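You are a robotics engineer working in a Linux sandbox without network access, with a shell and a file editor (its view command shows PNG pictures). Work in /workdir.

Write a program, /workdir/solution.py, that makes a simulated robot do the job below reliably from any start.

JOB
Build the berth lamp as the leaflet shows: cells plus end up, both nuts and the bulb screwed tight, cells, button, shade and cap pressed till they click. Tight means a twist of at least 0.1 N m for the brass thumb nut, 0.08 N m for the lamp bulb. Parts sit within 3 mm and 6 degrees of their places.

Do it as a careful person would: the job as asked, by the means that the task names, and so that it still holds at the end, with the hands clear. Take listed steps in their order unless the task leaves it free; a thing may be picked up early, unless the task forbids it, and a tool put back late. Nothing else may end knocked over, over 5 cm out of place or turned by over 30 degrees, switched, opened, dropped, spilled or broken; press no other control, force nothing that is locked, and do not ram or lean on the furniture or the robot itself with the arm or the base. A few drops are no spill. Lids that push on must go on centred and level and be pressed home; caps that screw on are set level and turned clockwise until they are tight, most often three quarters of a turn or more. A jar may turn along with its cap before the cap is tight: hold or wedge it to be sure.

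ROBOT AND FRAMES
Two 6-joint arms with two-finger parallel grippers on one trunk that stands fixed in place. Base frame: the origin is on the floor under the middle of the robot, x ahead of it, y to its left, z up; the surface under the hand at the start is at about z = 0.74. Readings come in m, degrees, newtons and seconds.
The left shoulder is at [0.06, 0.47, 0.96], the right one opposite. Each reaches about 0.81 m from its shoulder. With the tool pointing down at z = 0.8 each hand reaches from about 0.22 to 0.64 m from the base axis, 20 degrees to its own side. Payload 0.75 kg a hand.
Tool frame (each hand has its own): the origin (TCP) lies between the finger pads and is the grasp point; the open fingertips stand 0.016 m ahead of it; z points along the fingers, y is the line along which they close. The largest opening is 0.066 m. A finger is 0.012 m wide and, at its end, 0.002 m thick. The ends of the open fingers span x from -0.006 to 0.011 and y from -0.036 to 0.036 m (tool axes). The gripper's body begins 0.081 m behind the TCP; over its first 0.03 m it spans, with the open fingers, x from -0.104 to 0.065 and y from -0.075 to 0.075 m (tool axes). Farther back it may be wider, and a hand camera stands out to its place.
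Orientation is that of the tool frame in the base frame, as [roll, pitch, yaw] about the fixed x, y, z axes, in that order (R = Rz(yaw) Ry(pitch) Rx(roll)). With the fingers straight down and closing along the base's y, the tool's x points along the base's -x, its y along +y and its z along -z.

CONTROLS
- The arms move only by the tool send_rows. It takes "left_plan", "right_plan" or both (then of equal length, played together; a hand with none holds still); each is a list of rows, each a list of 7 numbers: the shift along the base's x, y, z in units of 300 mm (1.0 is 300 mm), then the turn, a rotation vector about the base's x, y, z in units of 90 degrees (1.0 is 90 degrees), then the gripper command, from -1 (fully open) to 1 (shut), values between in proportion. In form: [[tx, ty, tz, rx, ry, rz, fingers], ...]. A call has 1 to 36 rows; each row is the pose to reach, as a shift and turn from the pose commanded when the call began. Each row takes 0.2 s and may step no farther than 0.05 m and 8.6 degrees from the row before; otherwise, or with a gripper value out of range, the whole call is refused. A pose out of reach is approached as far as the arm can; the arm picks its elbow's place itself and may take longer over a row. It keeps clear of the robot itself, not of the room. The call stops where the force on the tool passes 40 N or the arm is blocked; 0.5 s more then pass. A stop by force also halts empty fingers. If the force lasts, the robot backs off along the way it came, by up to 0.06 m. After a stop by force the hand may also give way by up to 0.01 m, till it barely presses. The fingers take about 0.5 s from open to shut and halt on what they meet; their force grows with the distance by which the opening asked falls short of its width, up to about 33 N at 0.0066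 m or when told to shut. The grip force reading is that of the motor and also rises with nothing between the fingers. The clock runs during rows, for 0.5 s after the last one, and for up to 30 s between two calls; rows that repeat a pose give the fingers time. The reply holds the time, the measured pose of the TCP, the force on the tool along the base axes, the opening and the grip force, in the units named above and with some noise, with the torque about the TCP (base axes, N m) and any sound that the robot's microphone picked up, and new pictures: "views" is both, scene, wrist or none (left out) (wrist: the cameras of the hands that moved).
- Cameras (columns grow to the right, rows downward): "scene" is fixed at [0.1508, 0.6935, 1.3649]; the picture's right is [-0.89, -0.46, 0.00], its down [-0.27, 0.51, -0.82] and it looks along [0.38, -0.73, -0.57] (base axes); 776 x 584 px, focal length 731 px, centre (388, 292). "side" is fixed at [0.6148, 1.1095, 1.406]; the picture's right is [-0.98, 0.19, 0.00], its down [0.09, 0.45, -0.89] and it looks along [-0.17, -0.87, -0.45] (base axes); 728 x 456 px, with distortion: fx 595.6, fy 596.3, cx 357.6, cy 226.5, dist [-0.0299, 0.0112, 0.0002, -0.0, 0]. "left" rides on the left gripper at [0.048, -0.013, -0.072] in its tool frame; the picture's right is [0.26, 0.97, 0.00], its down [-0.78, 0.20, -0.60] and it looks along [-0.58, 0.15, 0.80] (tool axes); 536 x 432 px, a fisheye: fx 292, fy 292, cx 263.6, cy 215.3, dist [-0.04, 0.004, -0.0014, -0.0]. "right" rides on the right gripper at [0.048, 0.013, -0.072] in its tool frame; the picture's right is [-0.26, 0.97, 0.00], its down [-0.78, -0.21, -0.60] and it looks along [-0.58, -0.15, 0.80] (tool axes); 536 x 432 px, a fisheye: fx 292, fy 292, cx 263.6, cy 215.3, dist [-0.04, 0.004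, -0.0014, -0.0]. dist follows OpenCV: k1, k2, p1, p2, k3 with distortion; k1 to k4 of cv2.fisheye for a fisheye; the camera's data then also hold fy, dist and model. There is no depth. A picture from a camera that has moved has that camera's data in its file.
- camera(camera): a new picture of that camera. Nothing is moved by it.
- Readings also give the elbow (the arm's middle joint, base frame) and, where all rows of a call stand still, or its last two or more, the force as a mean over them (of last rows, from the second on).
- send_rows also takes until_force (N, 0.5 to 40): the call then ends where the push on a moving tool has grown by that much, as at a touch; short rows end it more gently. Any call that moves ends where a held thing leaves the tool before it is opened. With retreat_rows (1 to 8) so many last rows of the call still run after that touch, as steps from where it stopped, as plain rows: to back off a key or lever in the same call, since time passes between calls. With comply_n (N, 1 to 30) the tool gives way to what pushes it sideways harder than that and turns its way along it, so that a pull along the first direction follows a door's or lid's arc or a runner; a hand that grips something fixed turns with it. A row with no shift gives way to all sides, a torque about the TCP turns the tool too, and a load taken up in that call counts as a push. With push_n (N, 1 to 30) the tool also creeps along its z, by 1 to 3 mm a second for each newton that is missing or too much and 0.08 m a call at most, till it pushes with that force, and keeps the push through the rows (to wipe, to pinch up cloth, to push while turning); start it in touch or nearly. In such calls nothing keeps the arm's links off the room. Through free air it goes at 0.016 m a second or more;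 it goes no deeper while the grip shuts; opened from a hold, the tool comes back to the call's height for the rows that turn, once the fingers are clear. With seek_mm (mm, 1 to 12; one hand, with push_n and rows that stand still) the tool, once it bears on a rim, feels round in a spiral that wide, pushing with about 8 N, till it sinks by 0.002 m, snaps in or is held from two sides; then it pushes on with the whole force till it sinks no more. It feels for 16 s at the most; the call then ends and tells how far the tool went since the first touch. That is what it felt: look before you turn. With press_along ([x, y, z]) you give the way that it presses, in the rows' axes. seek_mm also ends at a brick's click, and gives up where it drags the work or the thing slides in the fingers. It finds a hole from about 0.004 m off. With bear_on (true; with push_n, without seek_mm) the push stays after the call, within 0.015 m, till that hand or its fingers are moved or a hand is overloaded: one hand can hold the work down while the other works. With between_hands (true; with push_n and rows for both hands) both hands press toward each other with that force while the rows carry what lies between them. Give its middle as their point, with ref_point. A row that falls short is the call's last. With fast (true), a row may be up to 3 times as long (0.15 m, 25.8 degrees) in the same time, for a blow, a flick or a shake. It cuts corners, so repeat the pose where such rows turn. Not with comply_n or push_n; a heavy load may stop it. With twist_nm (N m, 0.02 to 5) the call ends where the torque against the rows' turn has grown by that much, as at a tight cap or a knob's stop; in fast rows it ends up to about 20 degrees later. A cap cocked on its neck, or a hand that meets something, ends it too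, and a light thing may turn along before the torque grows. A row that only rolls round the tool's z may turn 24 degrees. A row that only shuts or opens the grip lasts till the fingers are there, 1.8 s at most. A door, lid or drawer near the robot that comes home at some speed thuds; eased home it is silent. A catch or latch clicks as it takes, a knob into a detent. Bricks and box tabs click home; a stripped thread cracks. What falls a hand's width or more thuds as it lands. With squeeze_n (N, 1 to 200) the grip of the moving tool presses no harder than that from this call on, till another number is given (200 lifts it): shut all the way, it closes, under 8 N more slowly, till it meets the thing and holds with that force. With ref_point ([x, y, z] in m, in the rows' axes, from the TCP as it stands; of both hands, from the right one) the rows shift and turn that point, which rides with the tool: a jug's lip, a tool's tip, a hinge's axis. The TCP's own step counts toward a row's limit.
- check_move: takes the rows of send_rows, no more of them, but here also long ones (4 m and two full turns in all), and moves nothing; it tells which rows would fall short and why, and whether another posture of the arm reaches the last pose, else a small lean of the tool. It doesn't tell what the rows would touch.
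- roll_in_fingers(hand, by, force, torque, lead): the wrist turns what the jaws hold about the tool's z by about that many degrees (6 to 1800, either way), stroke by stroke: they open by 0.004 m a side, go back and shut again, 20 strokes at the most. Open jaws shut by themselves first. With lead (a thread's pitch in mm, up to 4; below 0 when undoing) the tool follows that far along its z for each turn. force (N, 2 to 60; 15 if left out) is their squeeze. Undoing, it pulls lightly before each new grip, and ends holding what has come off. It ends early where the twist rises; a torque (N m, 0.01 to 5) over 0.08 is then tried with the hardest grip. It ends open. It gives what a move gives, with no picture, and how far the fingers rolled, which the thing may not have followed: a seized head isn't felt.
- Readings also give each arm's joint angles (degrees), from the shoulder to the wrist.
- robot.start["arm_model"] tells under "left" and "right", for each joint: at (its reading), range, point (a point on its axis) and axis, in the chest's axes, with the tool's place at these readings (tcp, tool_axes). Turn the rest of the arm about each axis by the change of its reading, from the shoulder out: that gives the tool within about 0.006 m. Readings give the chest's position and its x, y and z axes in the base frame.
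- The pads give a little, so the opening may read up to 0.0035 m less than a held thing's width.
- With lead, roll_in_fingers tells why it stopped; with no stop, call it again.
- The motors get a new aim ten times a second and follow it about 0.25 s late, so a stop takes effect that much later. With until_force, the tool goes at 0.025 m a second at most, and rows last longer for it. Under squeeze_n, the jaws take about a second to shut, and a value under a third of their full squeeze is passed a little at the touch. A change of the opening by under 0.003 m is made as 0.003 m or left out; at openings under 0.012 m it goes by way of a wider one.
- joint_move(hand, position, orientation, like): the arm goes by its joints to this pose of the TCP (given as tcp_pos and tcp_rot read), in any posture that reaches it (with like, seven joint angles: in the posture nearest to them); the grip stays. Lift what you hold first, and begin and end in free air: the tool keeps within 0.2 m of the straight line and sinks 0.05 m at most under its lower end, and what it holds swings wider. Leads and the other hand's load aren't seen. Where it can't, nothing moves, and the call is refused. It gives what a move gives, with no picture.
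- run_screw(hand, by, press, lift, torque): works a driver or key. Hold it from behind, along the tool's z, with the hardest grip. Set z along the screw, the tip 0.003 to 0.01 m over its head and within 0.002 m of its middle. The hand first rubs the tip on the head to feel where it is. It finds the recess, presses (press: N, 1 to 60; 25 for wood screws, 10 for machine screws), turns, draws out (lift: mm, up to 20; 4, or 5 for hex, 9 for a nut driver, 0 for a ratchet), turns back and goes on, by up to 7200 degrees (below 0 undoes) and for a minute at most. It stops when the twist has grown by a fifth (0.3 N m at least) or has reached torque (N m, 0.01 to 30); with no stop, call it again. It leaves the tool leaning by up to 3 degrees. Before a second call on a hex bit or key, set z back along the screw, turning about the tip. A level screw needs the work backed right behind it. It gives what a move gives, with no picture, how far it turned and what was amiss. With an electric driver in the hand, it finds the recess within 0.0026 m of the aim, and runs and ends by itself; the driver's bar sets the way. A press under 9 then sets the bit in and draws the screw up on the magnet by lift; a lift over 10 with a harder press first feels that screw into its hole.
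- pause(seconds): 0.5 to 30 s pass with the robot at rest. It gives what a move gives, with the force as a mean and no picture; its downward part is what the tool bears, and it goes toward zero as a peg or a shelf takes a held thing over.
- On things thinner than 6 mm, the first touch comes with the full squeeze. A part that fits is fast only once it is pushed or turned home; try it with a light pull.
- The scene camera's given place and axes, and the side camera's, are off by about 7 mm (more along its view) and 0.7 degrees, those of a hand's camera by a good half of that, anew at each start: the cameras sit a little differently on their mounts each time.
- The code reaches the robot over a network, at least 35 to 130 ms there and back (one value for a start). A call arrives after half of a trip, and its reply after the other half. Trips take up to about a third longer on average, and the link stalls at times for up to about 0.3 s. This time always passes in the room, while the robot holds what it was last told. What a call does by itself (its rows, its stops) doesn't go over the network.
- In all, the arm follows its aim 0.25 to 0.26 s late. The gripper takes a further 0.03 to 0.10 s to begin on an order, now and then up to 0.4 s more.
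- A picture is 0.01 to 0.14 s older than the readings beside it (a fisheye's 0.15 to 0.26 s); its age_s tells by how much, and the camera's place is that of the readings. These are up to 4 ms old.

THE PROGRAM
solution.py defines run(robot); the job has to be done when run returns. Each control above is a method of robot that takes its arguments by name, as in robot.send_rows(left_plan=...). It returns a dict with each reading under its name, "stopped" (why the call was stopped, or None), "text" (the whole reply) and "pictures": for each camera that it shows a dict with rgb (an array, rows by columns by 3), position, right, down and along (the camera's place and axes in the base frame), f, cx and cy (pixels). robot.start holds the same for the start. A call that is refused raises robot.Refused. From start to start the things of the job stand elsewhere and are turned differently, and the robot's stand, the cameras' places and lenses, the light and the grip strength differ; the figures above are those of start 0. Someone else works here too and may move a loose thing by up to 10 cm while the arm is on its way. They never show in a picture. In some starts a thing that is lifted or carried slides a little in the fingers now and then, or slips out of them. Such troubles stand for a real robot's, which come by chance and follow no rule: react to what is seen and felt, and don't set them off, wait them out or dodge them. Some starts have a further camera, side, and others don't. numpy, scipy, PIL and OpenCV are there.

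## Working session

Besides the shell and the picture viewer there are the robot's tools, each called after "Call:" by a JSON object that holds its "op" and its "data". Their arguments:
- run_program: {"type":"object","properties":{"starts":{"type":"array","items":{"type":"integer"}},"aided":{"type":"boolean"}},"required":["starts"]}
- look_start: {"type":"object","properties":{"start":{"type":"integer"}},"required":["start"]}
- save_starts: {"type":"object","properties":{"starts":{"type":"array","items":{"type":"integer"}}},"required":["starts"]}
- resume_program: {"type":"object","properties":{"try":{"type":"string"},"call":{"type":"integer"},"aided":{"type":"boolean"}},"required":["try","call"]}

Start 0 reads:
time_s: 0.0
left_tcp_pos: [0.3322, 0.1244, 1.0548]
left_tcp_rot: [179.4, -0.4, -180.0]
left_contact_force: [-0.6, 0.3, -0.7]
left_torque: [-0.04, -0.03, 0.02]
left_finger_gap: 0.066
left_grip_force: 0.0
left_joint angles: [51.8, 16.8, 0.0, 68.6, 0.0, 95.4, 51.7]
left_elbow: [0.1491, 0.357, 1.23]
right_tcp_pos: [0.3185, -0.1563, 1.0467]
right_tcp_rot: [-179.5, -0.4, -179.9]
right_contact_force: [0.2, -0.5, 0.0]
right_torque: [0.0, 0.0, 0.02]
right_finger_gap: 0.066
right_grip_force: 0.0
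right_joint angles: [50.5, 9.6, 0.0, 80.3, 0.0, 90.7, 50.4]
right_elbow: [0.129, -0.3859, 1.2459]
chest position: [-0.0002, -0.0003, 0.9601]
chest axes: [[1.0, 0.0, 0.0], [0.0, 1.0, 0.0], [0.0, 0.0, 1.0]]
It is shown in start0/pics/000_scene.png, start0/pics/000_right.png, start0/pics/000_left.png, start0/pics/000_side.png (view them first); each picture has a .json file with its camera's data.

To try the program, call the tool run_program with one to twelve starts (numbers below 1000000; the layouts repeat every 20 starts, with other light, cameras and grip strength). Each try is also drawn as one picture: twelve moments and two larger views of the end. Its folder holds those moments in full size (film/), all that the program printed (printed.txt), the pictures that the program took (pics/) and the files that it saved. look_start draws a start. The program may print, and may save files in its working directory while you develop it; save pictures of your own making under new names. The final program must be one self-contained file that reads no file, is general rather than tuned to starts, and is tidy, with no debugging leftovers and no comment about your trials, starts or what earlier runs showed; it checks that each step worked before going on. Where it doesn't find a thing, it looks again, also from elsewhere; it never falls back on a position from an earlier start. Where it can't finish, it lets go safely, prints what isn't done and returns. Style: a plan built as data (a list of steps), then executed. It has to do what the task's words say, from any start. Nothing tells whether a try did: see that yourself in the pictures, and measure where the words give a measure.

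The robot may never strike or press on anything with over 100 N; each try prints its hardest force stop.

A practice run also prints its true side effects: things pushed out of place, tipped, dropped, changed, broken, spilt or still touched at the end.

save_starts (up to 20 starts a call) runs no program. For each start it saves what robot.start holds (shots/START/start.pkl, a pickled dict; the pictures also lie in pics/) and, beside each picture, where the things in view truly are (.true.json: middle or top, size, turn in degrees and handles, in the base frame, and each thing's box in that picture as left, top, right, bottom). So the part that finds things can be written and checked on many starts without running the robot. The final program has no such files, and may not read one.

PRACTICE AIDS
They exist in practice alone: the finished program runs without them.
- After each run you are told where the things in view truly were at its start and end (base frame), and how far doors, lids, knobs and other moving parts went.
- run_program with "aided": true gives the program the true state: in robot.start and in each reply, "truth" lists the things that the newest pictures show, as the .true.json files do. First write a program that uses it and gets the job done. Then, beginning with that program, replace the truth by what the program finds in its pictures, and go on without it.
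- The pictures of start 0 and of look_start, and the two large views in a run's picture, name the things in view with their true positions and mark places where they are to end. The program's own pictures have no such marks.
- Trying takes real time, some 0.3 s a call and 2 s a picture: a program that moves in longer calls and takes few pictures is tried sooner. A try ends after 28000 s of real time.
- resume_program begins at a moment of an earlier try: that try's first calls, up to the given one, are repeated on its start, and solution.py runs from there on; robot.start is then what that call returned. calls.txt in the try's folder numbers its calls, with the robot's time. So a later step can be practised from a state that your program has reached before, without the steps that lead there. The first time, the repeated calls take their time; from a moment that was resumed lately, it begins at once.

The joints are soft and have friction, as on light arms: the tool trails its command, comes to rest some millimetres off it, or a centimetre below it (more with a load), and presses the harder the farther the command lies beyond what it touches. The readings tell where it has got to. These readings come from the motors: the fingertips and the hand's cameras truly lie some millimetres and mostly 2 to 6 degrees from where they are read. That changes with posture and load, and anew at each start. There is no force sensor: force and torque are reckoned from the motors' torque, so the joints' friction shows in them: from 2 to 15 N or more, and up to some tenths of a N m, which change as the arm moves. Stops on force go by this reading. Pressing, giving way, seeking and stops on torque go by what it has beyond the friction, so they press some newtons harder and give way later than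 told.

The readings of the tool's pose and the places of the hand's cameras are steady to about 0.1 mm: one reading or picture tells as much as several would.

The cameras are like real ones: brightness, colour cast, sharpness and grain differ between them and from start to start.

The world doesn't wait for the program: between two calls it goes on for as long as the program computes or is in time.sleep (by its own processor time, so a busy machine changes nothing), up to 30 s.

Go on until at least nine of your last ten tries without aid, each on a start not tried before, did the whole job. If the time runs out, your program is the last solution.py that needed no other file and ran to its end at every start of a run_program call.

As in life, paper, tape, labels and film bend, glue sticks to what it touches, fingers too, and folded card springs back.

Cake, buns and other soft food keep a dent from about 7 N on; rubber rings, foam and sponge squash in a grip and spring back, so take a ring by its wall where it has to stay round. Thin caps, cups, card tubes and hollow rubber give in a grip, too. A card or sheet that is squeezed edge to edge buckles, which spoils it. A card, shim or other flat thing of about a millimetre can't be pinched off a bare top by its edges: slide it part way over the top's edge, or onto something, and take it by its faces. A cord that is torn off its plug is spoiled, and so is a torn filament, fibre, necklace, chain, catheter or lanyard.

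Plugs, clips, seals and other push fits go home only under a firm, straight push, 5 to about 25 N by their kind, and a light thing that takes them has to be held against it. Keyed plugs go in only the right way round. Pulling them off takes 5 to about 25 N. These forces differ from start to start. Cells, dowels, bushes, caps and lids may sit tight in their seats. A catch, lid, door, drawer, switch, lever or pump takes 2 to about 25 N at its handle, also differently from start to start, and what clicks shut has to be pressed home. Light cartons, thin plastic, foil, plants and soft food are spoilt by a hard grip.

```bash
cd /workdir; ls -laR . | head -60; nproc; free -g; python3 -V; pip list 2>/dev/null | head -50
```

```text
.:
total 16
drwxr-xr-x  4 agent agent 4096 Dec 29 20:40 .
drwxr-xr-x 22 root  root  4096 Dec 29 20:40 ..
drwxr-xr-x  2 agent agent 4096 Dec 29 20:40 pics
drwxr-xr-x  3 agent agent 4096 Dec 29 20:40 start0

./pics:
total 8
drwxr-xr-x 2 agent agent 4096 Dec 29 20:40 .
drwxr-xr-x 4 agent agent 4096 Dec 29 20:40 ..

./start0:
total 12
drwxr-xr-x 3 agent agent 4096 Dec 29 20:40 .
drwxr-xr-x 4 agent agent 4096 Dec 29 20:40 ..
drwxr-xr-x 2 agent agent 4096 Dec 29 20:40 pics

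./start0/pics:
total 1700
drwxr-xr-x 2 agent agent   4096 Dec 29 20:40 .
drwxr-xr-x 3 agent agent   4096 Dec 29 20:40 ..
-rw-r--r-- 1 agent agent    267 Jan  1  1970 000_left.json
-rw-r--r-- 1 agent agent 283753 Jan  1  1970 000_left.png
-rw-r--r-- 1 agent agent    270 Jan  1  1970 000_right.json
-rw-r--r-- 1 agent agent 347368 Jan  1  1970 000_right.png
-rw-r--r-- 1 agent agent    199 Jan  1  1970 000_scene.json
-rw-r--r-- 1 agent agent 660686 Jan  1  1970 000_scene.png
-rw-r--r-- 1 agent agent    272 Jan  1  1970 000_side.json
-rw-r--r-- 1 agent agent 414066 Jan  1  1970 000_side.png
2
               total        used        free      shared  buff/cache   available
Mem:               3           0           3           0           0           3
Swap:              0           0           0
Python 3.13.15
```

View /workdir/start0/pics/000_scene.png

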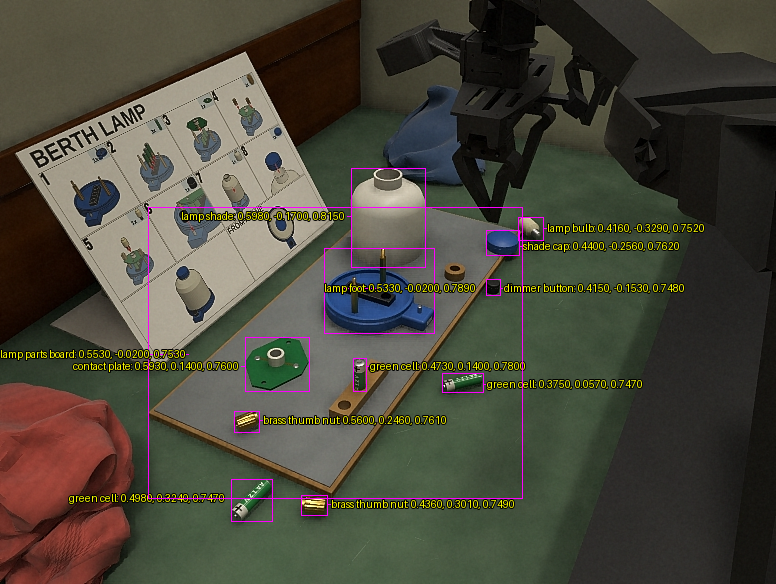

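View /workdir/start0/pics/000_right.png

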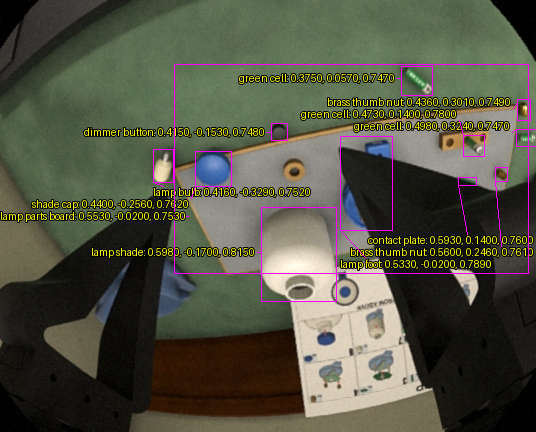

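View /workdir/start0/pics/000_left.png

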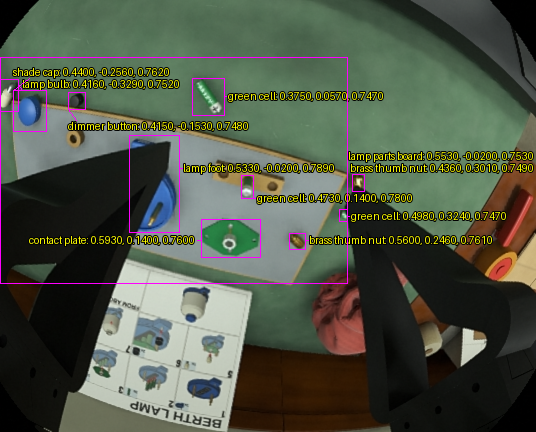

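View /workdir/start0/pics/000_side.png

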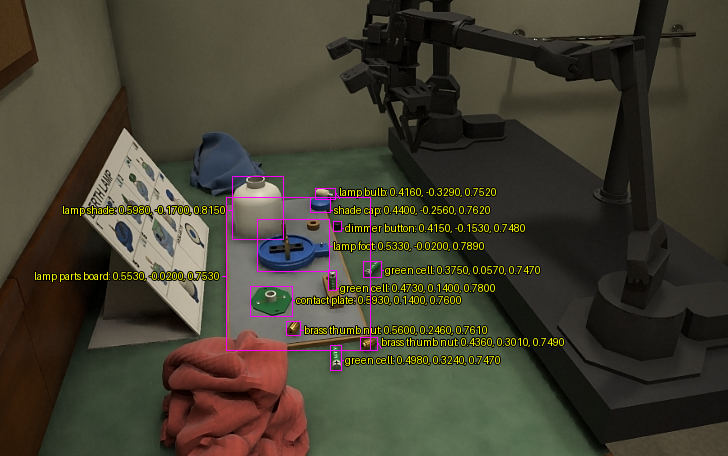

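Call:
{"op": "save_starts", "data": {"starts": [0,1,2,3,4,5,6,7,8,9,10,11,12,13,14,15,16,17,18,19]}}

```text
shots/0: start.pkl, pics/000_scene.true.json, pics/000_right.true.json, pics/000_left.true.json, pics/000_side.true.json
shots/1: start.pkl, pics/000_scene.true.json, pics/000_right.true.json, pics/000_left.true.json, pics/000_side.true.json
shots/2: start.pkl, pics/000_scene.true.json, pics/000_right.true.json, pics/000_left.true.json, pics/000_side.true.json
shots/3: start.pkl, pics/000_scene.true.json, pics/000_right.true.json, pics/000_left.true.json, pics/000_side.true.json
shots/4: start.pkl, pics/000_scene.true.json, pics/000_right.true.json, pics/000_left.true.json, pics/000_side.true.json
shots/5: start.pkl, pics/000_scene.true.json, pics/000_right.true.json, pics/000_left.true.json, pics/000_side.true.json
shots/6: start.pkl, pics/000_scene.true.json, pics/000_right.true.json, pics/000_left.true.json, pics/000_side.true.json
shots/7: start.pkl, pics/000_scene.true.json, pics/000_right.true.json, pics/000_left.true.json, pics/000_side.true.json
shots/8: start.pkl, pics/000_scene.true.json, pics/000_right.true.json, pics/000_left.true.json, pics/000_side.true.json
shots/9: start.pkl, pics/000_scene.true.json, pics/000_right.true.json, pics/000_left.true.json, pics/000_side.true.json
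shots/10: start.pkl, pics/000_scene.true.json, pics/000_right.true.json, pics/000_left.true.json, pics/000_side.true.json
shots/11: start.pkl, pics/000_scene.true.json, pics/000_right.true.json, pics/000_left.true.json, pics/000_side.true.json
shots/12: start.pkl, pics/000_scene.true.json, pics/000_right.true.json, pics/000_left.true.json, pics/000_side.true.json
shots/13: start.pkl, pics/000_scene.true.json, pics/000_right.true.json, pics/000_left.true.json, pics/000_side.true.json
shots/14: start.pkl, pics/000_scene.true.json, pics/000_right.true.json, pics/000_left.true.json, pics/000_side.true.json
shots/15: start.pkl, pics/000_scene.true.json, pics/000_right.true.json, pics/000_left.true.json, pics/000_side.true.json
shots/16: start.pkl, pics/000_scene.true.json, pics/000_right.true.json, pics/000_left.true.json, pics/000_side.true.json
shots/17: start.pkl, pics/000_scene.true.json, pics/000_right.true.json, pics/000_left.true.json, pics/000_side.true.json
shots/18: start.pkl, pics/000_scene.true.json, pics/000_right.true.json, pics/000_left.true.json, pics/000_side.true.json
shots/19: start.pkl, pics/000_scene.true.json, pics/000_right.true.json, pics/000_left.true.json, pics/000_side.true.json
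```

```bash
cd /workdir; cat start0/pics/*.json; python3 -c "
import numpy, scipy, cv2, PIL; print(numpy.__version__, scipy.__version__, cv2.__version__, PIL.__version__)"; python3 -c "import matplotlib" ; python3 -c "import torch"; python3 -c "import sklearn"; which gcc g++ cc; df -h .
```

```text
{"position": [0.284, 0.1108, 1.127], "right": [-0.257, 0.9664, 0.0128], "down": [0.7794, 0.1994, 0.5939], "along": [0.5714, 0.1626, -0.8045], "f": 292.0, "cx": 263.6, "cy": 215.3, "fy": 292.0, "dist": [-0.04, 0.004, -0.0014, -0.0], "model": "fisheye", "age_s": 0.247}{"position": [0.27, -0.1426, 1.119], "right": [0.2529, 0.9674, -0.0089], "down": [0.7798, -0.1983, 0.5938], "along": [0.5728, -0.1571, -0.8046], "f": 292.0, "cx": 263.6, "cy": 215.3, "fy": 292.0, "dist": [-0.04, 0.004, -0.0014, -0.0], "model": "fisheye", "age_s": 0.184}{"position": [0.1508, 0.6935, 1.3649], "right": [-0.8861, -0.4634, 0.0], "down": [-0.2663, 0.5092, -0.8184], "along": [0.3793, -0.7252, -0.5747], "f": 730.8, "cx": 388.0, "cy": 292.0, "age_s": 0.092}{"position": [0.6148, 1.1095, 1.406], "right": [-0.9819, 0.1893, 0.0], "down": [0.0861, 0.4466, -0.8906], "along": [-0.1686, -0.8745, -0.4548], "f": 595.6, "cx": 357.6, "cy": 226.5, "fy": 596.3, "dist": [-0.0299, 0.0112, 0.0002, -0.0, 0], "model": "radial", "age_s": 0.11}2.3.5 1.16.1 4.12.0 12.3.0
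Filesystem      Size  Used Avail Use% Mounted on
/dev/vda        252G  1.5G   80G   2% /Traceback (most recent call last):
  File "<string>", line 1, in <module>
    import matplotlib
ModuleNotFoundError: No module named 'matplotlib'
Traceback (most recent call last):
  File "<string>", line 1, in <module>
    import torch
ModuleNotFoundError: No module named 'torch'
Traceback (most recent call last):
  File "<string>", line 1, in <module>
    import sklearn
ModuleNotFoundError: No module named 'sklearn'
which: no gcc in (/usr/local/sbin:/usr/local/bin:/usr/sbin:/usr/bin:/sbin:/bin)
which: no g++ in (/usr/local/sbin:/usr/local/bin:/usr/sbin:/usr/bin:/sbin:/bin)
which: no cc in (/usr/local/sbin:/usr/local/bin:/usr/sbin:/usr/bin:/sbin:/bin)
```

```bash
cd /workdir; ls shots/0 shots/0/pics; cat shots/0/pics/000_scene.true.json; python3 -c "
import pickle
d=pickle.load(open('shots/0/start.pkl','rb'))
for k,v in d.items():
    if k=='pictures':
        for c,p in v.items():
            print(c,{a:(b if a!='rgb' else b.shape) for a,b in p.items()})
    else: print(k,':',v)
"
```

```text
shots/0:
pics
start.pkl

shots/0/pics:
000_left.json
000_left.png
000_left.true.json
000_right.json
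000_right.png
000_right.true.json
000_scene.json
000_scene.png
000_scene.true.json
000_side.json
000_side.png
000_side.true.json
{"time_s": 0.0, "things": [{"name": "contact plate", "centre": [0.593, 0.14, 0.76], "size": [0.096, 0.076, 0.017], "yaw": -78.0, "tilt": 0, "foot_top_z": [0.752, 0.769], "box": [245, 337, 309, 391]}, {"name": "green cell", "centre": [0.498, 0.324, 0.747], "size": [0.014, 0.014, 0.05], "yaw": -95.0, "tilt": 90, "foot_top_z": [0.74, 0.754], "box": [231, 479, 272, 521]}, {"name": "green cell", "centre": [0.473, 0.14, 0.78], "size": [0.014, 0.014, 0.05], "yaw": -90.0, "tilt": 0, "foot_top_z": [0.755, 0.805], "box": [353, 358, 366, 391]}, {"name": "green cell", "centre": [0.375, 0.057, 0.747], "size": [0.014, 0.014, 0.05], "yaw": 47.0, "tilt": 90, "foot_top_z": [0.74, 0.754], "box": [442, 373, 483, 392]}, {"name": "brass thumb nut", "centre": [0.436, 0.301, 0.749], "size": [0.018, 0.018, 0.024], "yaw": 21.0, "tilt": 90, "foot_top_z": [0.74, 0.758], "box": [301, 495, 327, 515]}, {"name": "brass thumb nut", "centre": [0.56, 0.246, 0.761], "size": [0.018, 0.018, 0.024], "yaw": -124.0, "tilt": 90, "foot_top_z": [0.752, 0.77], "box": [234, 411, 259, 432]}, {"name": "lamp bulb", "centre": [0.416, -0.329, 0.752], "size": [0.025, 0.025, 0.055], "yaw": 140.0, "tilt": 90, "foot_top_z": [0.74, 0.765], "box": [518, 217, 543, 240]}, {"name": "dimmer button", "centre": [0.415, -0.153, 0.748], "size": [0.02, 0.02, 0.016], "yaw": 69.0, "tilt": 0, "foot_top_z": [0.74, 0.756], "box": [486, 279, 500, 295]}, {"name": "lamp shade", "centre": [0.598, -0.17, 0.815], "size": [0.112, 0.112, 0.126], "yaw": -90.0, "tilt": 0, "foot_top_z": [0.752, 0.878], "box": [351, 168, 425, 267]}, {"name": "shade cap", "centre": [0.44, -0.256, 0.762], "size": [0.05, 0.05, 0.021], "yaw": 103.0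, "tilt": 0, "foot_top_z": [0.752, 0.773], "box": [486, 230, 519, 255]}, {"name": "lamp foot", "centre": [0.533, -0.02, 0.789], "size": [0.124, 0.154, 0.073], "yaw": -90.0, "tilt": 0, "foot_top_z": [0.752, 0.825], "box": [324, 248, 434, 333]}, {"name": "lamp parts board", "centre": [0.553, -0.02, 0.753], "size": [0.6, 0.25, 0.026], "yaw": -90.0, "tilt": 0, "foot_top_z": [0.74, 0.766], "box": [148, 207, 522, 498]}]}stopped : None
text : time_s: 0.0
left_tcp_pos: [0.3322, 0.1244, 1.0548]
left_tcp_rot: [179.4, -0.4, -180.0]
left_contact_force: [-0.6, 0.3, -0.7]
left_torque: [-0.04, -0.03, 0.02]
left_finger_gap: 0.066
left_grip_force: 0.0
left_joint angles: [51.8, 16.8, 0.0, 68.6, 0.0, 95.4, 51.7]
left_elbow: [0.1491, 0.357, 1.23]
right_tcp_pos: [0.3185, -0.1563, 1.0467]
right_tcp_rot: [-179.5, -0.4, -179.9]
right_contact_force: [0.2, -0.5, 0.0]
right_torque: [0.0, 0.0, 0.02]
right_finger_gap: 0.066
right_grip_force: 0.0
right_joint angles: [50.5, 9.6, 0.0, 80.3, 0.0, 90.7, 50.4]
right_elbow: [0.129, -0.3859, 1.2459]
chest position: [-0.0002, -0.0003, 0.9601]
chest axes: [[1.0, 0.0, 0.0], [0.0, 1.0, 0.0], [0.0, 0.0, 1.0]]
time_s : 0.0
left_tcp_pos : [0.3322, 0.1244, 1.0548]
left_tcp_rot : [179.4, -0.4, -180.0]
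left_contact_force : [-0.6, 0.3, -0.7]
left_torque : [-0.04, -0.03, 0.02]
left_finger_gap : 0.066
left_grip_force : 0.0
left_joint angles : [51.8, 16.8, 0.0, 68.6, 0.0, 95.4, 51.7]
left_elbow : [0.1491, 0.357, 1.23]
right_tcp_pos : [0.3185, -0.1563, 1.0467]
right_tcp_rot : [-179.5, -0.4, -179.9]
right_contact_force : [0.2, -0.5, 0.0]
right_torque : [0.0, 0.0, 0.02]
right_finger_gap : 0.066
right_grip_force : 0.0
right_joint angles : [50.5, 9.6, 0.0, 80.3, 0.0, 90.7, 50.4]
right_elbow : [0.129, -0.3859, 1.2459]
chest position : [-0.0002, -0.0003, 0.9601]
chest axes : [[1.0, 0.0, 0.0], [0.0, 1.0, 0.0], [0.0, 0.0, 1.0]]
scene {'position': array([0.1508, 0.6935, 1.3649]), 'right': array([-0.8861, -0.4634,  0.    ]), 'down': array([-0.2663,  0.5092, -0.8184]), 'along': array([ 0.3793, -0.7252, -0.5747]), 'f': 730.8, 'cx': 388.0, 'cy': 292.0, 'age_s': 0.092, 'rgb': (584, 776, 3)}
right {'position': array([ 0.27  , -0.1426,  1.119 ]), 'right': array([ 0.2529,  0.9674, -0.0089]), 'down': array([ 0.7798, -0.1983,  0.5938]), 'along': array([ 0.5728, -0.1571, -0.8046]), 'f': 292.0, 'cx': 263.6, 'cy': 215.3, 'fy': 292.0, 'dist': array([-0.04  ,  0.004 , -0.0014, -0.    ]), 'model': 'fisheye', 'age_s': 0.184, 'rgb': (432, 536, 3)}
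left {'position': array([0.284 , 0.1108, 1.127 ]), 'right': array([-0.257 ,  0.9664,  0.0128]), 'down': array([0.7794, 0.1994, 0.5939]), 'along': array([ 0.5714,  0.1626, -0.8045]), 'f': 292.0, 'cx': 263.6, 'cy': 215.3, 'fy': 292.0, 'dist': array([-0.04  ,  0.004 , -0.0014, -0.    ]), 'model': 'fisheye', 'age_s': 0.247, 'rgb': (432, 536, 3)}
side {'position': array([0.6148, 1.1095, 1.406 ]), 'right': array([-0.9819,  0.1893,  0.    ]), 'down': array([ 0.0861,  0.4466, -0.8906]), 'along': array([-0.1686, -0.8745, -0.4548]), 'f': 595.6, 'cx': 357.6, 'cy': 226.5, 'fy': 596.3, 'dist': array([-0.0299,  0.0112,  0.0002, -0.    ,  0.    ]), 'model': 'radial', 'age_s': 0.11, 'rgb': (456, 728, 3)}
arm_model : {'left': {'at': [51.8, 16.77, 0.0, 68.55, -0.02, 95.44, 51.72], 'range': [[-175.0, 175.0], [-104.0, 70.0], [0.0, 0.0], [2.0, 178.0], [-175.0, 175.0], [-105.0, 126.0], [-175.0, 175.0]], 'point': [[0.06, 0.47, -0.048], [0.06, 0.47, 0.0], [0.06, 0.47, 0.0], [0.1488, 0.3572, 0.2701], [0.272, 0.2005, 0.2864], [0.3337, 0.1222, 0.2945], [0.3328, 0.1233, 0.1898]], 'axis': [[0.0, 0.0, -1.0], [0.7859, 0.6184, 0.0], [0.0, 0.0, 0.0], [0.7859, 0.6184, 0.0], [-0.6163, 0.7833, -0.0815], [0.7859, 0.6184, 0.0004], [0.0079, -0.0108, 0.9999]], 'slides': [False, False, False, False, False, False, False], 'tcp': [0.3322, 0.1243, 0.0948], 'tool_axes': [[-1.0, 0.0006, 0.0071], [0.0007, 0.9999, 0.0107], [-0.0071, 0.0108, -0.9999]]}, 'right': {'at': [50.53, 9.59, 0.0, 80.29, 0.01, 90.75, 50.41], 'range': [[-175.0, 175.0], [-104.0, 70.0], [0.0, 0.0], [2.0, 178.0], [-175.0, 175.0], [-105.0, 126.0], [-175.0, 175.0]], 'point': [[0.06, -0.47, -0.0481], [0.06, -0.47, 0.0], [0.06, -0.47, 0.0], [0.1291, -0.3861, 0.2859], [0.2562, -0.2317, 0.2863], [0.3198, -0.1545, 0.2865], [0.3191, -0.1554, 0.1818]], 'axis':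 [[0.0, 0.0, 1.0], [-0.7719, 0.6357, 0.0], [0.0, 0.0, 0.0], [-0.7719, 0.6357, 0.0], [0.6357, 0.7719, 0.0021], [-0.7719, 0.6357, 0.0002], [-0.0071, -0.0083, -0.9999]], 'slides': [False, False, False, False, False, False, False], 'tcp': [0.3185, -0.1562, 0.0868], 'tool_axes': [[-1.0, -0.0012, 0.0063], [-0.0012, 1.0, -0.0083], [-0.0063, -0.0083, -0.9999]]}}
```

```bash
cd /workdir; mkdir -p tools out; cat > tools/mont.py <<'E'
import sys, numpy as np, cv2
def mont(files, cols, scale=1.0, out='out/m.png', labels=None):
    ims=[]
    for i,f in enumerate(files):
        im=cv2.imread(f) if isinstance(f,str) else f
        if im is None: continue
        im=cv2.resize(im,None,fx=scale,fy=scale,interpolation=cv2.INTER_AREA if scale<1 else cv2.INTER_CUBIC)
        t=labels[i] if labels else (f[-40:] if isinstance(f,str) else str(i))
        cv2.putText(im,t,(3,14),0,0.45,(0,255,255),1)
        ims.append(im)
    h=max(i.shape[0] for i in ims); w=max(i.shape[1] for i in ims)
    rows=(len(ims)+cols-1)//cols
    M=np.zeros((rows*h,cols*w,3),np.uint8)
    for k,i in enumerate(ims):
        M[k//cols*h:k//cols*h+i.shape[0],k%cols*w:k%cols*w+i.shape[1]]=i
    cv2.imwrite(out,M)
if __name__=='__main__':
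    mont(sys.argv[4:],int(sys.argv[2]),float(sys.argv[3]),sys.argv[1])
E
python3 tools/mont.py out/m1.png 3 0.8 shots/{0,1,2,3,4,5,6,7,8}/pics/000_scene.png
python3 tools/mont.py out/m2.png 3 0.8 shots/{9,10,11,12,13,14,15,16,17}/pics/000_scene.png
python3 - <<'E'
import json,glob
for s in range(20):
    T={}
    print('--- start',s, json.load(open(f'/workdir/shots/{s}/pics/000_scene.json'))['position'])
    L=[]
    for c in ['scene','left','right','side']:
        try: d=json.load(open(f'/workdir/shots/{s}/pics/000_{c}.true.json'))
        except: continue
        for t in d['things']:
            k=(t['name'],tuple(t['centre']))
            T.setdefault(k,[t,[]])[1].append(c)
    for k,(t,cs) in sorted(T.items()):
        print('  ',t['name'][:16].ljust(16),t['centre'],t['yaw'],t['tilt'],t['size'] if s<2 or 'foot' in t['name'] else '', ''.join(c[0] if c!='side' else 'D' for c in cs))
E
```

```text
--- start 0 [0.1508, 0.6935, 1.3649]
   brass thumb nut  [0.436, 0.301, 0.749] 21.0 90 [0.018, 0.018, 0.024] slrD
   brass thumb nut  [0.56, 0.246, 0.761] -124.0 90 [0.018, 0.018, 0.024] slrD
   contact plate    [0.593, 0.14, 0.76] -78.0 0 [0.096, 0.076, 0.017] slrD
   dimmer button    [0.415, -0.153, 0.748] 69.0 0 [0.02, 0.02, 0.016] slrD
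   green cell       [0.375, 0.057, 0.747] 47.0 90 [0.014, 0.014, 0.05] slrD
   green cell       [0.473, 0.14, 0.78] -90.0 0 [0.014, 0.014, 0.05] slrD
   green cell       [0.498, 0.324, 0.747] -95.0 90 [0.014, 0.014, 0.05] slrD
   lamp bulb        [0.416, -0.329, 0.752] 140.0 90 [0.025, 0.025, 0.055] slrD
   lamp foot        [0.533, -0.02, 0.789] -90.0 0 [0.124, 0.154, 0.073] slrD
   lamp parts board [0.553, -0.02, 0.753] -90.0 0 [0.6, 0.25, 0.026] slrD
   lamp shade       [0.598, -0.17, 0.815] -90.0 0 [0.112, 0.112, 0.126] slrD
   shade cap        [0.44, -0.256, 0.762] 103.0 0 [0.05, 0.05, 0.021] slrD
--- start 1 [0.1659, 0.7267, 1.357]
   brass thumb nut  [0.455, 0.366, 0.749] 154.0 90 [0.018, 0.018, 0.024] slrD
   brass thumb nut  [0.659, 0.306, 0.761] -163.0 90 [0.018, 0.018, 0.024] slrD
   contact plate    [0.593, 0.19, 0.76] -78.0 0 [0.096, 0.076, 0.017] slrD
   dimmer button    [0.394, -0.165, 0.748] 81.0 0 [0.02, 0.02, 0.016] slrD
   green cell       [0.411, 0.092, 0.747] -158.0 90 [0.014, 0.014, 0.05] slrD
   green cell       [0.473, 0.19, 0.78] -90.0 0 [0.014, 0.014, 0.05] slrD
   green cell       [0.526, 0.288, 0.759] -2.0 90 [0.014, 0.014, 0.05] slrD
   lamp bulb        [0.45, -0.226, 0.764] 133.0 90 [0.025, 0.025, 0.055] slrD
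   lamp foot        [0.533, 0.03, 0.789] -90.0 0 [0.124, 0.154, 0.073] slrD
   lamp parts board [0.553, 0.03, 0.753] -90.0 0 [0.6, 0.25, 0.026] slrD
   lamp shade       [0.598, -0.12, 0.815] -90.0 0 [0.112, 0.112, 0.126] slrDTraceback (most recent call last):
  File "<stdin>", line 13, in <module>
KeyError: 'yaw'
```

View /workdir/out/m1.png

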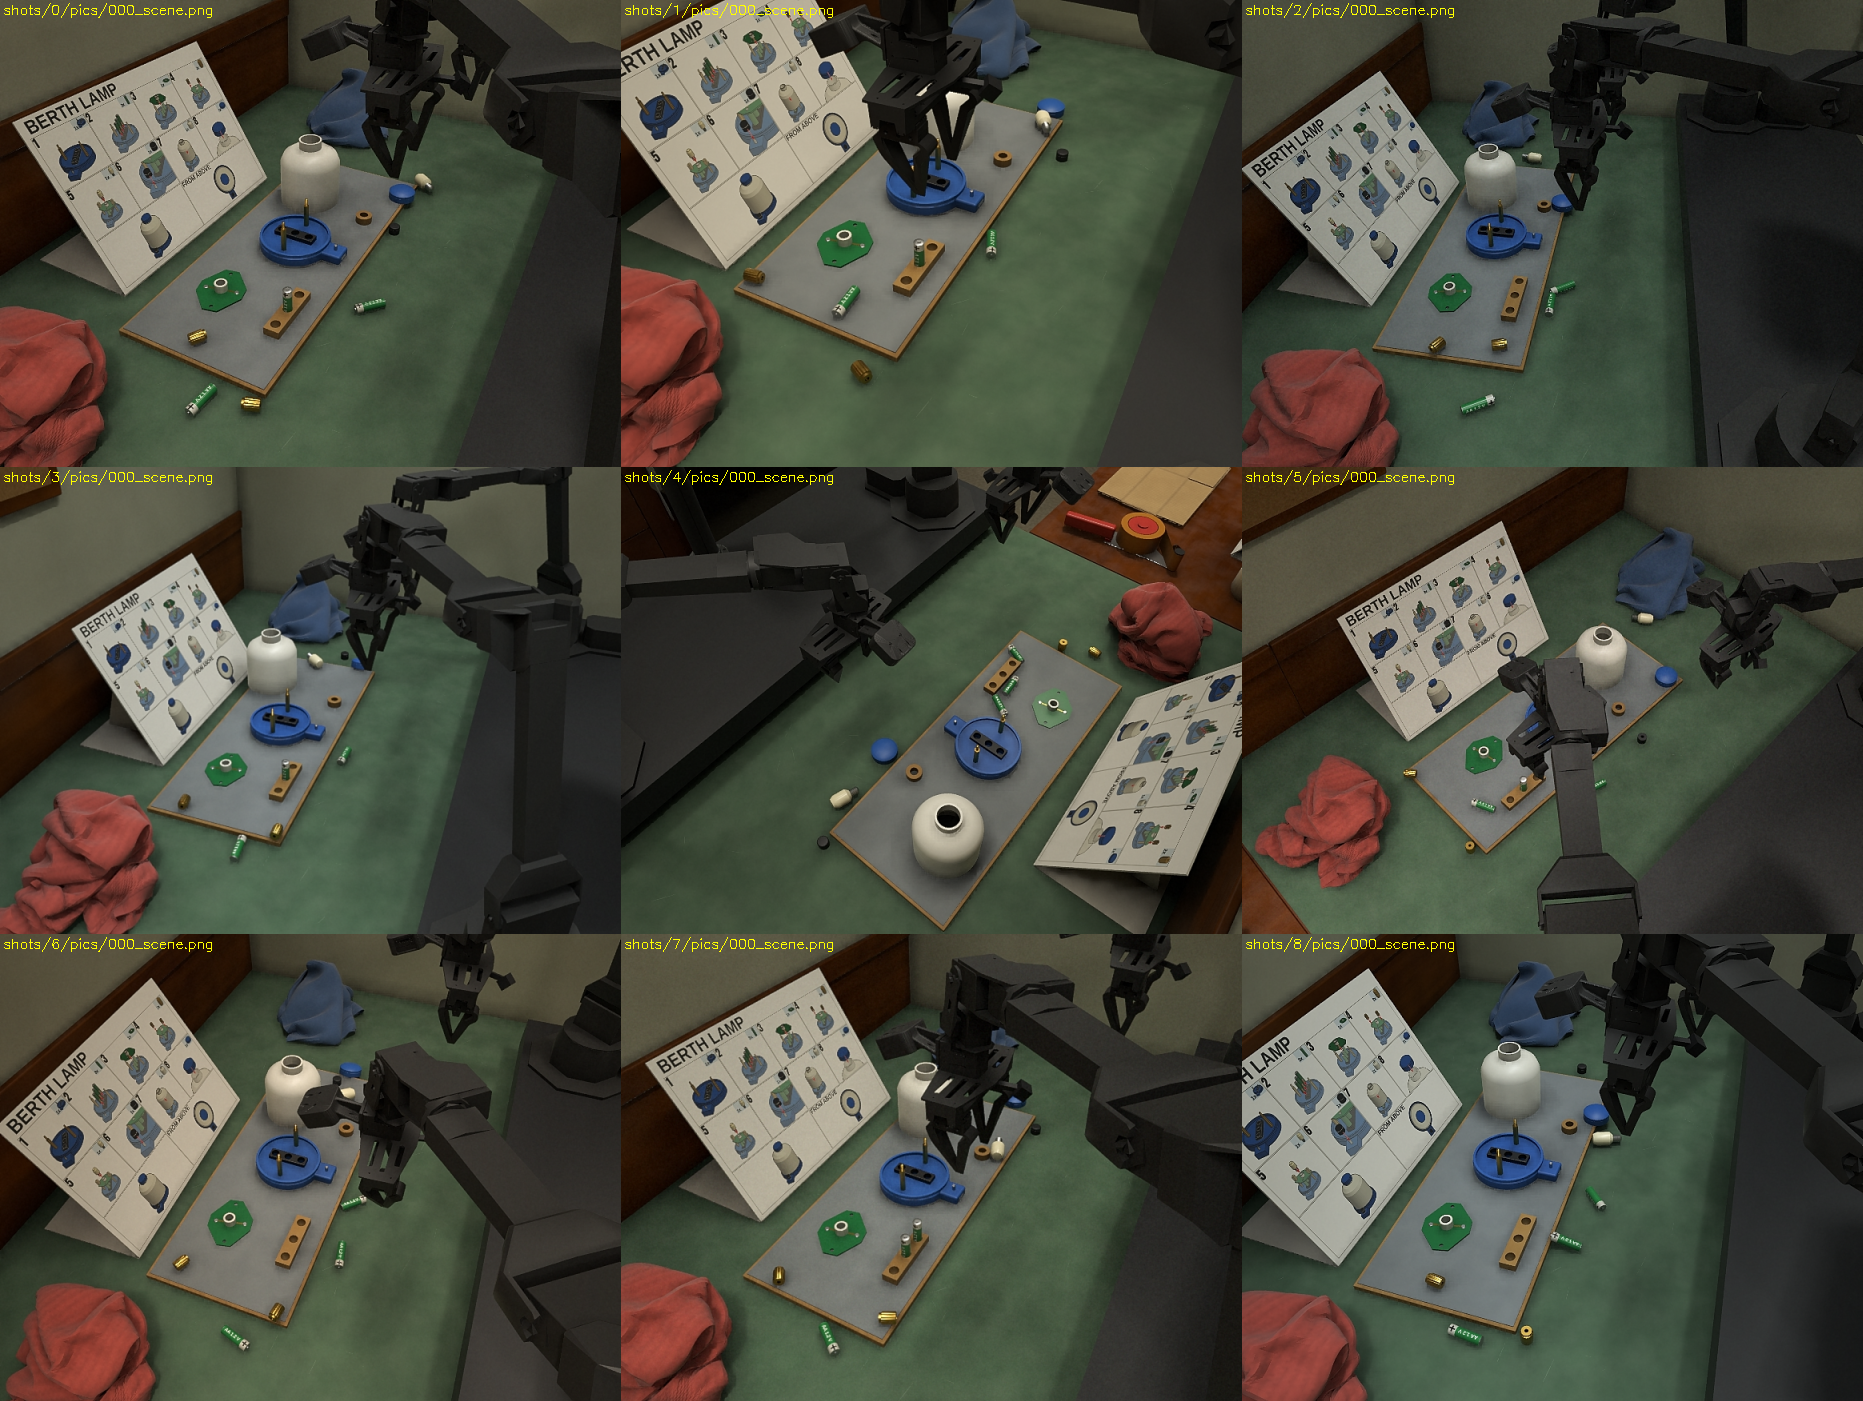

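```bash
cd /workdir; python3 - <<'E'
import json,glob,pickle
for s in range(20):
    T={}
    st=pickle.load(open(f'shots/{s}/start.pkl','rb'))
    print('--- start',s, json.load(open(f'/workdir/shots/{s}/pics/000_scene.json'))['position'], st['left_tcp_pos'], st['right_tcp_pos'], st['chest position'], st['arm_model']['left']['point'][1])
    for c in ['scene','left','right','side']:
        try: d=json.load(open(f'/workdir/shots/{s}/pics/000_{c}.true.json'))
        except: continue
        for t in d['things']:
            k=(t['name'],tuple(t.get('centre',t.get('top',[]))))
            T.setdefault(k,[t,[]])[1].append(c)
    o=[]
    for k,(t,cs) in sorted(T.items()):
        n=t['name'].split()[-1]
        if 'yaw' not in t: o.append(str(t)); continue
        c=t['centre']
        o.append(f"{n}({c[0]*1000:.0f},{c[1]*1000:.0f},{c[2]*1000:.0f} y{t['yaw']:.0f} t{t['tilt']})")
    print('  ',' '.join(o))
E
```

```text
--- start 0 [0.1508, 0.6935, 1.3649] [0.3322, 0.1244, 1.0548] [0.3185, -0.1563, 1.0467] [-0.0002, -0.0003, 0.9601] [0.06, 0.47, 0.0]
   nut(436,301,749 y21 t90) nut(560,246,761 y-124 t90) plate(593,140,760 y-78 t0) button(415,-153,748 y69 t0) cell(375,57,747 y47 t90) cell(473,140,780 y-90 t0) cell(498,324,747 y-95 t90) bulb(416,-329,752 y140 t90) foot(533,-20,789 y-90 t0) board(553,-20,753 y-90 t0) shade(598,-170,815 y-90 t0) cap(440,-256,762 y103 t0)
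--- start 1 [0.1659, 0.7267, 1.357] [0.405, 0.2726, 1.0023] [0.2831, -0.0623, 1.0486] [0.0, 0.0, 0.96] [0.06, 0.47, 0.0]
   nut(455,366,749 y154 t90) nut(659,306,761 y-163 t90) plate(593,190,760 y-78 t0) button(394,-165,748 y81 t0) cell(411,92,747 y-158 t90) cell(473,190,780 y-90 t0) cell(526,288,759 y-2 t90) bulb(450,-226,764 y133 t90) foot(533,30,789 y-90 t0) board(553,30,753 y-90 t0) shade(598,-120,815 y-90 t0) {'name': 'red t-shirt', 'centre': [0.676, 0.487, 0.784], 'corners': [[0.592, 0.588, 0.742], [0.613, 0.412, 0.801], [0.767, 0.416, 0.743], [0.741, 0.635, 0.747]], 'top_z': 0.884, 'own_corners': [[0.77, 0.496, 0.743], [0.666, 0.468, 0.742], [0.757, 0.616, 0.752], [0.745, 0.428, 0.741]], 'lies_open': 0.12, 'neck': [0.566, 0.52, 0.745], 'box': [0, 332, 128, 584]} cap(463,-302,750 y94 t0)
--- start 2 [0.3104, 0.7817, 1.38] [0.3622, 0.2093, 1.0175] [0.345, -0.079, 0.9919] [0.0001, -0.0001, 0.96] [0.06, 0.47, 0.0]
   nut(474,296,761 y-70 t90) nut(571,314,761 y-29 t90) plate(593,190,760 y-78 t0) button(390,-205,748 y-180 t180) cell(396,139,747 y-52 t90) cell(410,185,747 y3 t90) cell(480,397,747 y-57 t90) bulb(545,-315,752 y-8 t90) foot(533,30,789 y-90 t0) board(553,30,753 y-90 t0) shade(598,-120,815 y-90 t0) cap(434,-113,762 y62 t0)
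--- start 3 [0.1223, 0.9802, 1.501] [0.3287, 0.1331, 1.0482] [0.3349, -0.1153, 1.029] [0.0001, -0.0001, 0.96] [0.06, 0.47, 0.0]
   nut(439,267,761 y-37 t90) nut(617,255,761 y55 t90) plate(593,140,760 y-78 t0) button(520,-374,748 y57 t0) cell(400,17,747 y-93 t90) cell(473,140,780 y-90 t0) cell(489,310,747 y8 t90) bulb(574,-299,764 y-58 t90) foot(533,-20,789 y-90 t0) board(553,-20,753 y-90 t0) shade(635,-186,815 y179 t0) cap(465,-332,759 y96 t21)
--- start 4 [0.7547, -0.3954, 1.5881] [0.4012, 0.2768, 1.0408] [0.3437, -0.0822, 0.9673] [-0.0001, -0.0001, 0.9598] [0.06, 0.47, 0.0]
   nut(525,346,752 y84 t0) nut(589,377,749 y-96 t90) plate(593,190,760 y-78 t0) button(433,-288,748 y130 t0) cell(462,257,759 y63 t90) cell(500,180,759 y5 t90) cell(511,125,759 y61 t90) bulb(404,-206,752 y72 t90) foot(533,30,789 y-90 t0) board(553,30,753 y-90 t0) shade(599,-161,815 y165 t0) {'name': 'red t-shirt', 'centre': [0.676, 0.487, 0.784], 'corners': [[0.592, 0.588, 0.742], [0.613, 0.412, 0.801], [0.767, 0.416, 0.743], [0.741, 0.635, 0.747]], 'top_z': 0.884, 'own_corners': [[0.77, 0.496, 0.743], [0.666, 0.468, 0.742], [0.757, 0.616, 0.752], [0.745, 0.428, 0.741]], 'lies_open': 0.12, 'neck': [0.566, 0.52, 0.745], 'box': [609, 144, 740, 271]} cap(396,-91,750 y-9 t0)
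--- start 5 [0.0104, 0.597, 1.8945] [0.3482, 0.232, 1.0749] [0.2689, -0.1074, 1.0607] [-0.0001, -0.0, 0.9599] [0.06, 0.47, 0.0]
   nut(456,345,752 y110 t0) nut(660,328,761 y-45 t89) plate(593,190,760 y-78 t0) button(391,-80,748 y-28 t180) cell(382,77,747 y-105 t90) cell(473,190,780 y-90 t0) cell(503,271,759 y-66 t90) bulb(618,-347,753 y-55 t90) foot(533,30,789 y-90 t0) board(553,30,753 y-90 t0) shade(580,-149,815 y-104 t0) cap(457,-240,762 y-34 t0)
--- start 6 [0.2736, 0.5319, 1.5063] [0.3431, 0.0879, 0.9675] [0.3088, -0.1731, 1.0668] [-0.0, 0.0001, 0.9601] [0.06, 0.47, 0.0]
   nut(449,219,761 y23 t90) nut(629,194,761 y-43 t90) plate(593,90,760 y-78 t0) button(540,-333,760 y-33 t0) cell(392,80,747 y101 t90) cell(405,-32,747 y45 t90) cell(494,273,747 y-16 t90) bulb(512,-287,764 y-27 t90) foot(533,-70,789 y-90 t0) board(553,-70,753 y-90 t0) shade(598,-220,815 y-90 t0) cap(525,-386,758 y0 t18)
--- start 7 [0.1849, 0.6581, 1.4064] [0.3763, 0.1824, 1.0071] [0.2744, -0.0931, 1.0773] [-0.0, 0.0001, 0.9599] [0.06, 0.47, 0.0]
   nut(440,298,761 y23 t90) nut(621,311,761 y-55 t90) plate(593,190,760 y-78 t0) button(413,-227,748 y52 t0) cell(473,154,780 y-90 t0) cell(473,190,780 y-90 t0) cell(499,356,747 y-34 t90) bulb(451,-117,764 y-72 t90) foot(533,30,789 y-90 t0) board(553,30,753 y-90 t0) shade(617,-142,815 y18 t0) cap(491,-311,750 y147 t0)
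--- start 8 [0.27, 0.6318, 1.4363] [0.328, 0.1339, 1.0456] [0.2785, -0.0808, 1.0528] [-0.0001, -0.0003, 0.96] [0.06, 0.47, 0.0]
   nut(411,282,752 y156 t180) nut(563,244,761 y-97 t90) plate(593,140,760 y-78 t0) button(504,-354,748 y77 t0) cell(383,8,747 y-137 t90) cell(405,114,753 y143 t75) cell(492,303,747 y-96 t90) bulb(400,-140,752 y-161 t90) foot(533,-20,789 y-90 t0) board(553,-20,753 y-90 t0) shade(604,-192,815 y8 t0) cap(433,-194,762 y87 t0)
--- start 9 [0.6048, 0.7345, 1.3377] [0.3714, 0.1921, 1.0222] [0.3441, -0.0843, 1.0407] [0.0001, -0.0001, 0.96] [0.06, 0.47, 0.0]
   nut(504,237,761 y-88 t90) nut(623,317,761 y-103 t90) plate(593,190,760 y-78 t0) button(379,-136,748 y141 t0) cell(448,126,759 y79 t90) cell(473,190,780 y-90 t0) cell(494,280,759 y-89 t90) bulb(466,-313,752 y100 t90) foot(533,30,789 y-90 t0) board(553,30,753 y-90 t0) shade(598,-120,815 y-90 t0) cap(387,-221,750 y175 t0)
--- start 10 [0.2137, -0.4622, 1.5821] [0.337, 0.109, 1.0263] [0.2683, -0.1094, 1.0645] [-0.0001, -0.0, 0.9598] [0.06, 0.47, 0.0]
   nut(481,167,761 y-107 t90) nut(677,177,761 y-62 t90) plate(593,90,760 y-78 t0) button(399,-304,748 y-26 t0) cell(451,52,759 y7 t90) cell(473,90,780 y-90 t0) cell(519,184,759 y-38 t90) bulb(488,-257,765 y-109 t90) foot(533,-70,789 y-90 t0) board(553,-70,753 y-90 t0) shade(609,-250,815 y-113 t0) cap(400,-166,750 y118 t0)
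--- start 11 [0.7426, 0.4765, 1.597] [0.3805, 0.1733, 0.9984] [0.4007, -0.1195, 0.9671] [-0.0, -0.0, 0.9601] [0.06, 0.47, 0.0]
   nut(410,285,749 y-85 t90) nut(695,302,752 y8 t180) plate(593,190,760 y-78 t0) button(406,-255,750 y108 t90) cell(367,135,747 y137 t90) cell(470,323,759 y-83 t90) cell(473,190,780 y-90 t0) bulb(547,-234,765 y-111 t90) foot(533,30,789 y-90 t0) leaflet(805,8,873 y-87 t0) board(553,30,753 y-90 t0) shade(566,-119,815 y89 t0) cap(443,-311,750 y17 t0)
--- start 12 [0.4657, 0.7402, 1.4] [0.3492, 0.2298, 1.039] [0.3466, -0.0711, 1.0151] [-0.0001, -0.0002, 0.96] [0.06, 0.47, 0.0]
   nut(457,362,749 y-170 t90) nut(614,320,761 y175 t90) plate(593,190,760 y-78 t0) button(512,-122,760 y162 t0) cell(444,283,759 y-32 t90) cell(473,190,780 y-90 t0) cell(482,114,759 y15 t90) bulb(571,-238,764 y-52 t90) foot(533,30,789 y-90 t0) board(553,30,753 y-90 t0) shade(598,-120,815 y-90 t0) cap(399,-88,750 y-88 t0)
--- start 13 [0.1307, 0.9205, 1.6352] [0.3606, 0.2129, 1.0613] [0.2741, -0.0952, 1.0661] [0.0001, -0.0002, 0.9601] [0.06, 0.47, 0.0]
   nut(394,334,749 y-43 t90) nut(641,295,761 y-120 t90) plate(593,190,760 y-78 t0) button(455,-221,760 y-75 t0) cell(409,104,753 y-117 t106) cell(436,141,759 y145 t90) cell(492,358,747 y0 t90) bulb(387,-118,753 y-47 t90) foot(533,30,789 y-90 t0) board(553,30,753 y-90 t0) shade(626,-190,815 y174 t0) cap(473,-311,750 y-116 t0)
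--- start 14 [0.3706, 0.9652, 1.639] [0.3406, 0.2431, 1.0971] [0.287, -0.042, 1.0624] [-0.0, -0.0001, 0.9599] [0.06, 0.47, 0.0]
   nut(356,285,749 y-170 t90) nut(619,303,761 y-94 t90) plate(593,190,760 y-78 t0) button(521,-300,748 y38 t0) cell(389,104,747 y78 t90) cell(473,190,780 y-90 t0) cell(480,269,759 y-66 t90) bulb(371,-33,752 y81 t90) foot(533,30,789 y-90 t0) board(553,30,753 y-90 t0) shade(559,-166,815 y76 t0) cap(398,-200,750 y4 t0)
--- start 15 [0.1985, 0.8664, 1.6161] [0.3262, 0.7161, 1.0024] [0.3152, -0.1622, 1.0951] [-0.0001, -0.0001, 0.9599] [0.06, 0.47, 0.0]
   nut(539,212,761 y-32 t90) nut(610,229,761 y-83 t90) {'name': 'brown carton back bottom flap', 'centre': [0.394, 0.97, 0.751], 'handles': [[0.364, 0.935, 0.751]], 'moves': 'turns', 'axis': [0.0, -1.0, 0.0], 'pivot': [0.432, 0.97, 0.751], 'now': 0.0, 'shut_open': [90.0, 0.0]} {'name': 'brown carton back top flap', 'centre': [0.571, 0.97, 0.751], 'handles': [[0.601, 0.97, 0.751]], 'moves': 'turns', 'axis': [0.0, 1.0, 0.0], 'pivot': [0.533, 0.97, 0.751], 'now': 0.0, 'shut_open': [90.0, 0.0]} {'name': 'brown carton back wall', 'centre': [0.483, 0.97, 0.751], 'moves': 'turns', 'axis': [-1.0, 0.0, 0.0], 'pivot': [0.483, 0.86, 0.749], 'now': 178.0, 'shut_open': [90.0, 0.0]} {'name': 'brown carton right bottom flap', 'centre': [0.398, 0.935, 0.744], 'handles': [[0.368, 0.959, 0.744]], 'moves': 'turns', 'axis': [0.0, 1.0, -0.03], 'pivot': [0.436, 0.935, 0.744], 'now': -0.0, 'shut_open': [90.0, 0.0]} {'name': 'brown carton right wall', 'centre': [0.483, 0.935, 0.744], 'moves': 'turns', 'axis': [-1.0, 0.0, 0.0], 'pivot': [0.483, 1.01, 0.743], 'now': 2.0, 'shut_open': [90.0, 0.0]} plate(643,140,760 y-78 t0) button(529,-366,748 y23 t0) cell(438,-11,747 y16 t90) cell(520,268,759 y-2 t90) cell(523,140,780 y-90 t0)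 bulb(625,-301,765 y-72 t90) shade(660,-185,815 y178 t0) gun(507,719,769 y10 t0) cap(444,-101,750 y-93 t0)
--- start 16 [0.1595, 0.7487, 1.3659] [0.3162, 0.1606, 1.0674] [0.2847, -0.054, 1.0494] [0.0001, 0.0, 0.9599] [0.06, 0.47, 0.0]
   nut(457,326,761 y-51 t91) nut(694,371,749 y-134 t90) plate(593,190,760 y-78 t0) button(395,-177,748 y-128 t180) cell(473,190,780 y-90 t0) cell(495,352,753 y127 t105) cell(507,131,759 y-70 t90) bulb(487,-186,765 y92 t90) foot(533,30,789 y-90 t0) board(553,30,753 y-90 t0) shade(617,-152,815 y-78 t0) cap(506,-313,750 y26 t0)
--- start 17 [0.2892, 0.7217, 1.3603] [0.378, 0.2717, 1.0663] [0.2728, -0.0977, 1.0762] [-0.0, 0.0001, 0.9601] [0.06, 0.47, 0.0]
   nut(410,325,752 y179 t0) nut(665,249,761 y-41 t90) plate(593,190,760 y-78 t0) button(386,-87,748 y-101 t0) cell(441,144,759 y19 t90) cell(473,190,780 y-90 t0) cell(494,243,759 y0 t90) bulb(389,-222,752 y2 t90) foot(533,30,789 y-90 t0) board(553,30,753 y-90 t0) shade(622,-140,815 y86 t0) cap(563,-300,750 y-38 t0)
--- start 18 [0.1414, 0.6743, 1.3551] [0.3561, 0.2193, 1.0682] [0.2826, -0.0649, 1.0486] [0.0002, 0.0002, 0.96] [0.06, 0.47, 0.0]
   nut(523,313,761 y-67 t90) nut(625,318,761 y-40 t90) plate(593,190,760 y-78 t0) button(377,-33,748 y174 t0) cell(473,190,780 y-90 t0) cell(497,143,759 y-7 t90) cell(517,236,759 y-60 t90) bulb(407,-85,753 y-175 t90) foot(533,30,789 y-90 t0) board(553,30,753 y-90 t0) shade(572,-118,815 y-169 t0) cap(464,-283,758 y69 t20)
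--- start 19 [-0.0194, 1.3073, 1.7865] [0.3052, 0.1799, 1.0806] [0.3441, -0.0837, 1.0218] [-0.0001, -0.0, 0.96] [0.06, 0.47, 0.0]
   nut(525,351,749 y-175 t90) nut(738,313,749 y-15 t90) plate(593,190,760 y-78 t0) button(409,-285,748 y162 t0) cell(384,212,747 y-83 t90) cell(450,284,759 y5 t90) cell(479,311,759 y-99 t90) bulb(462,-319,752 y-43 t90) foot(533,30,789 y-90 t0) board(553,30,753 y-90 t0) shade(621,-128,815 y100 t0) cap(388,-53,750 y162 t0)
```

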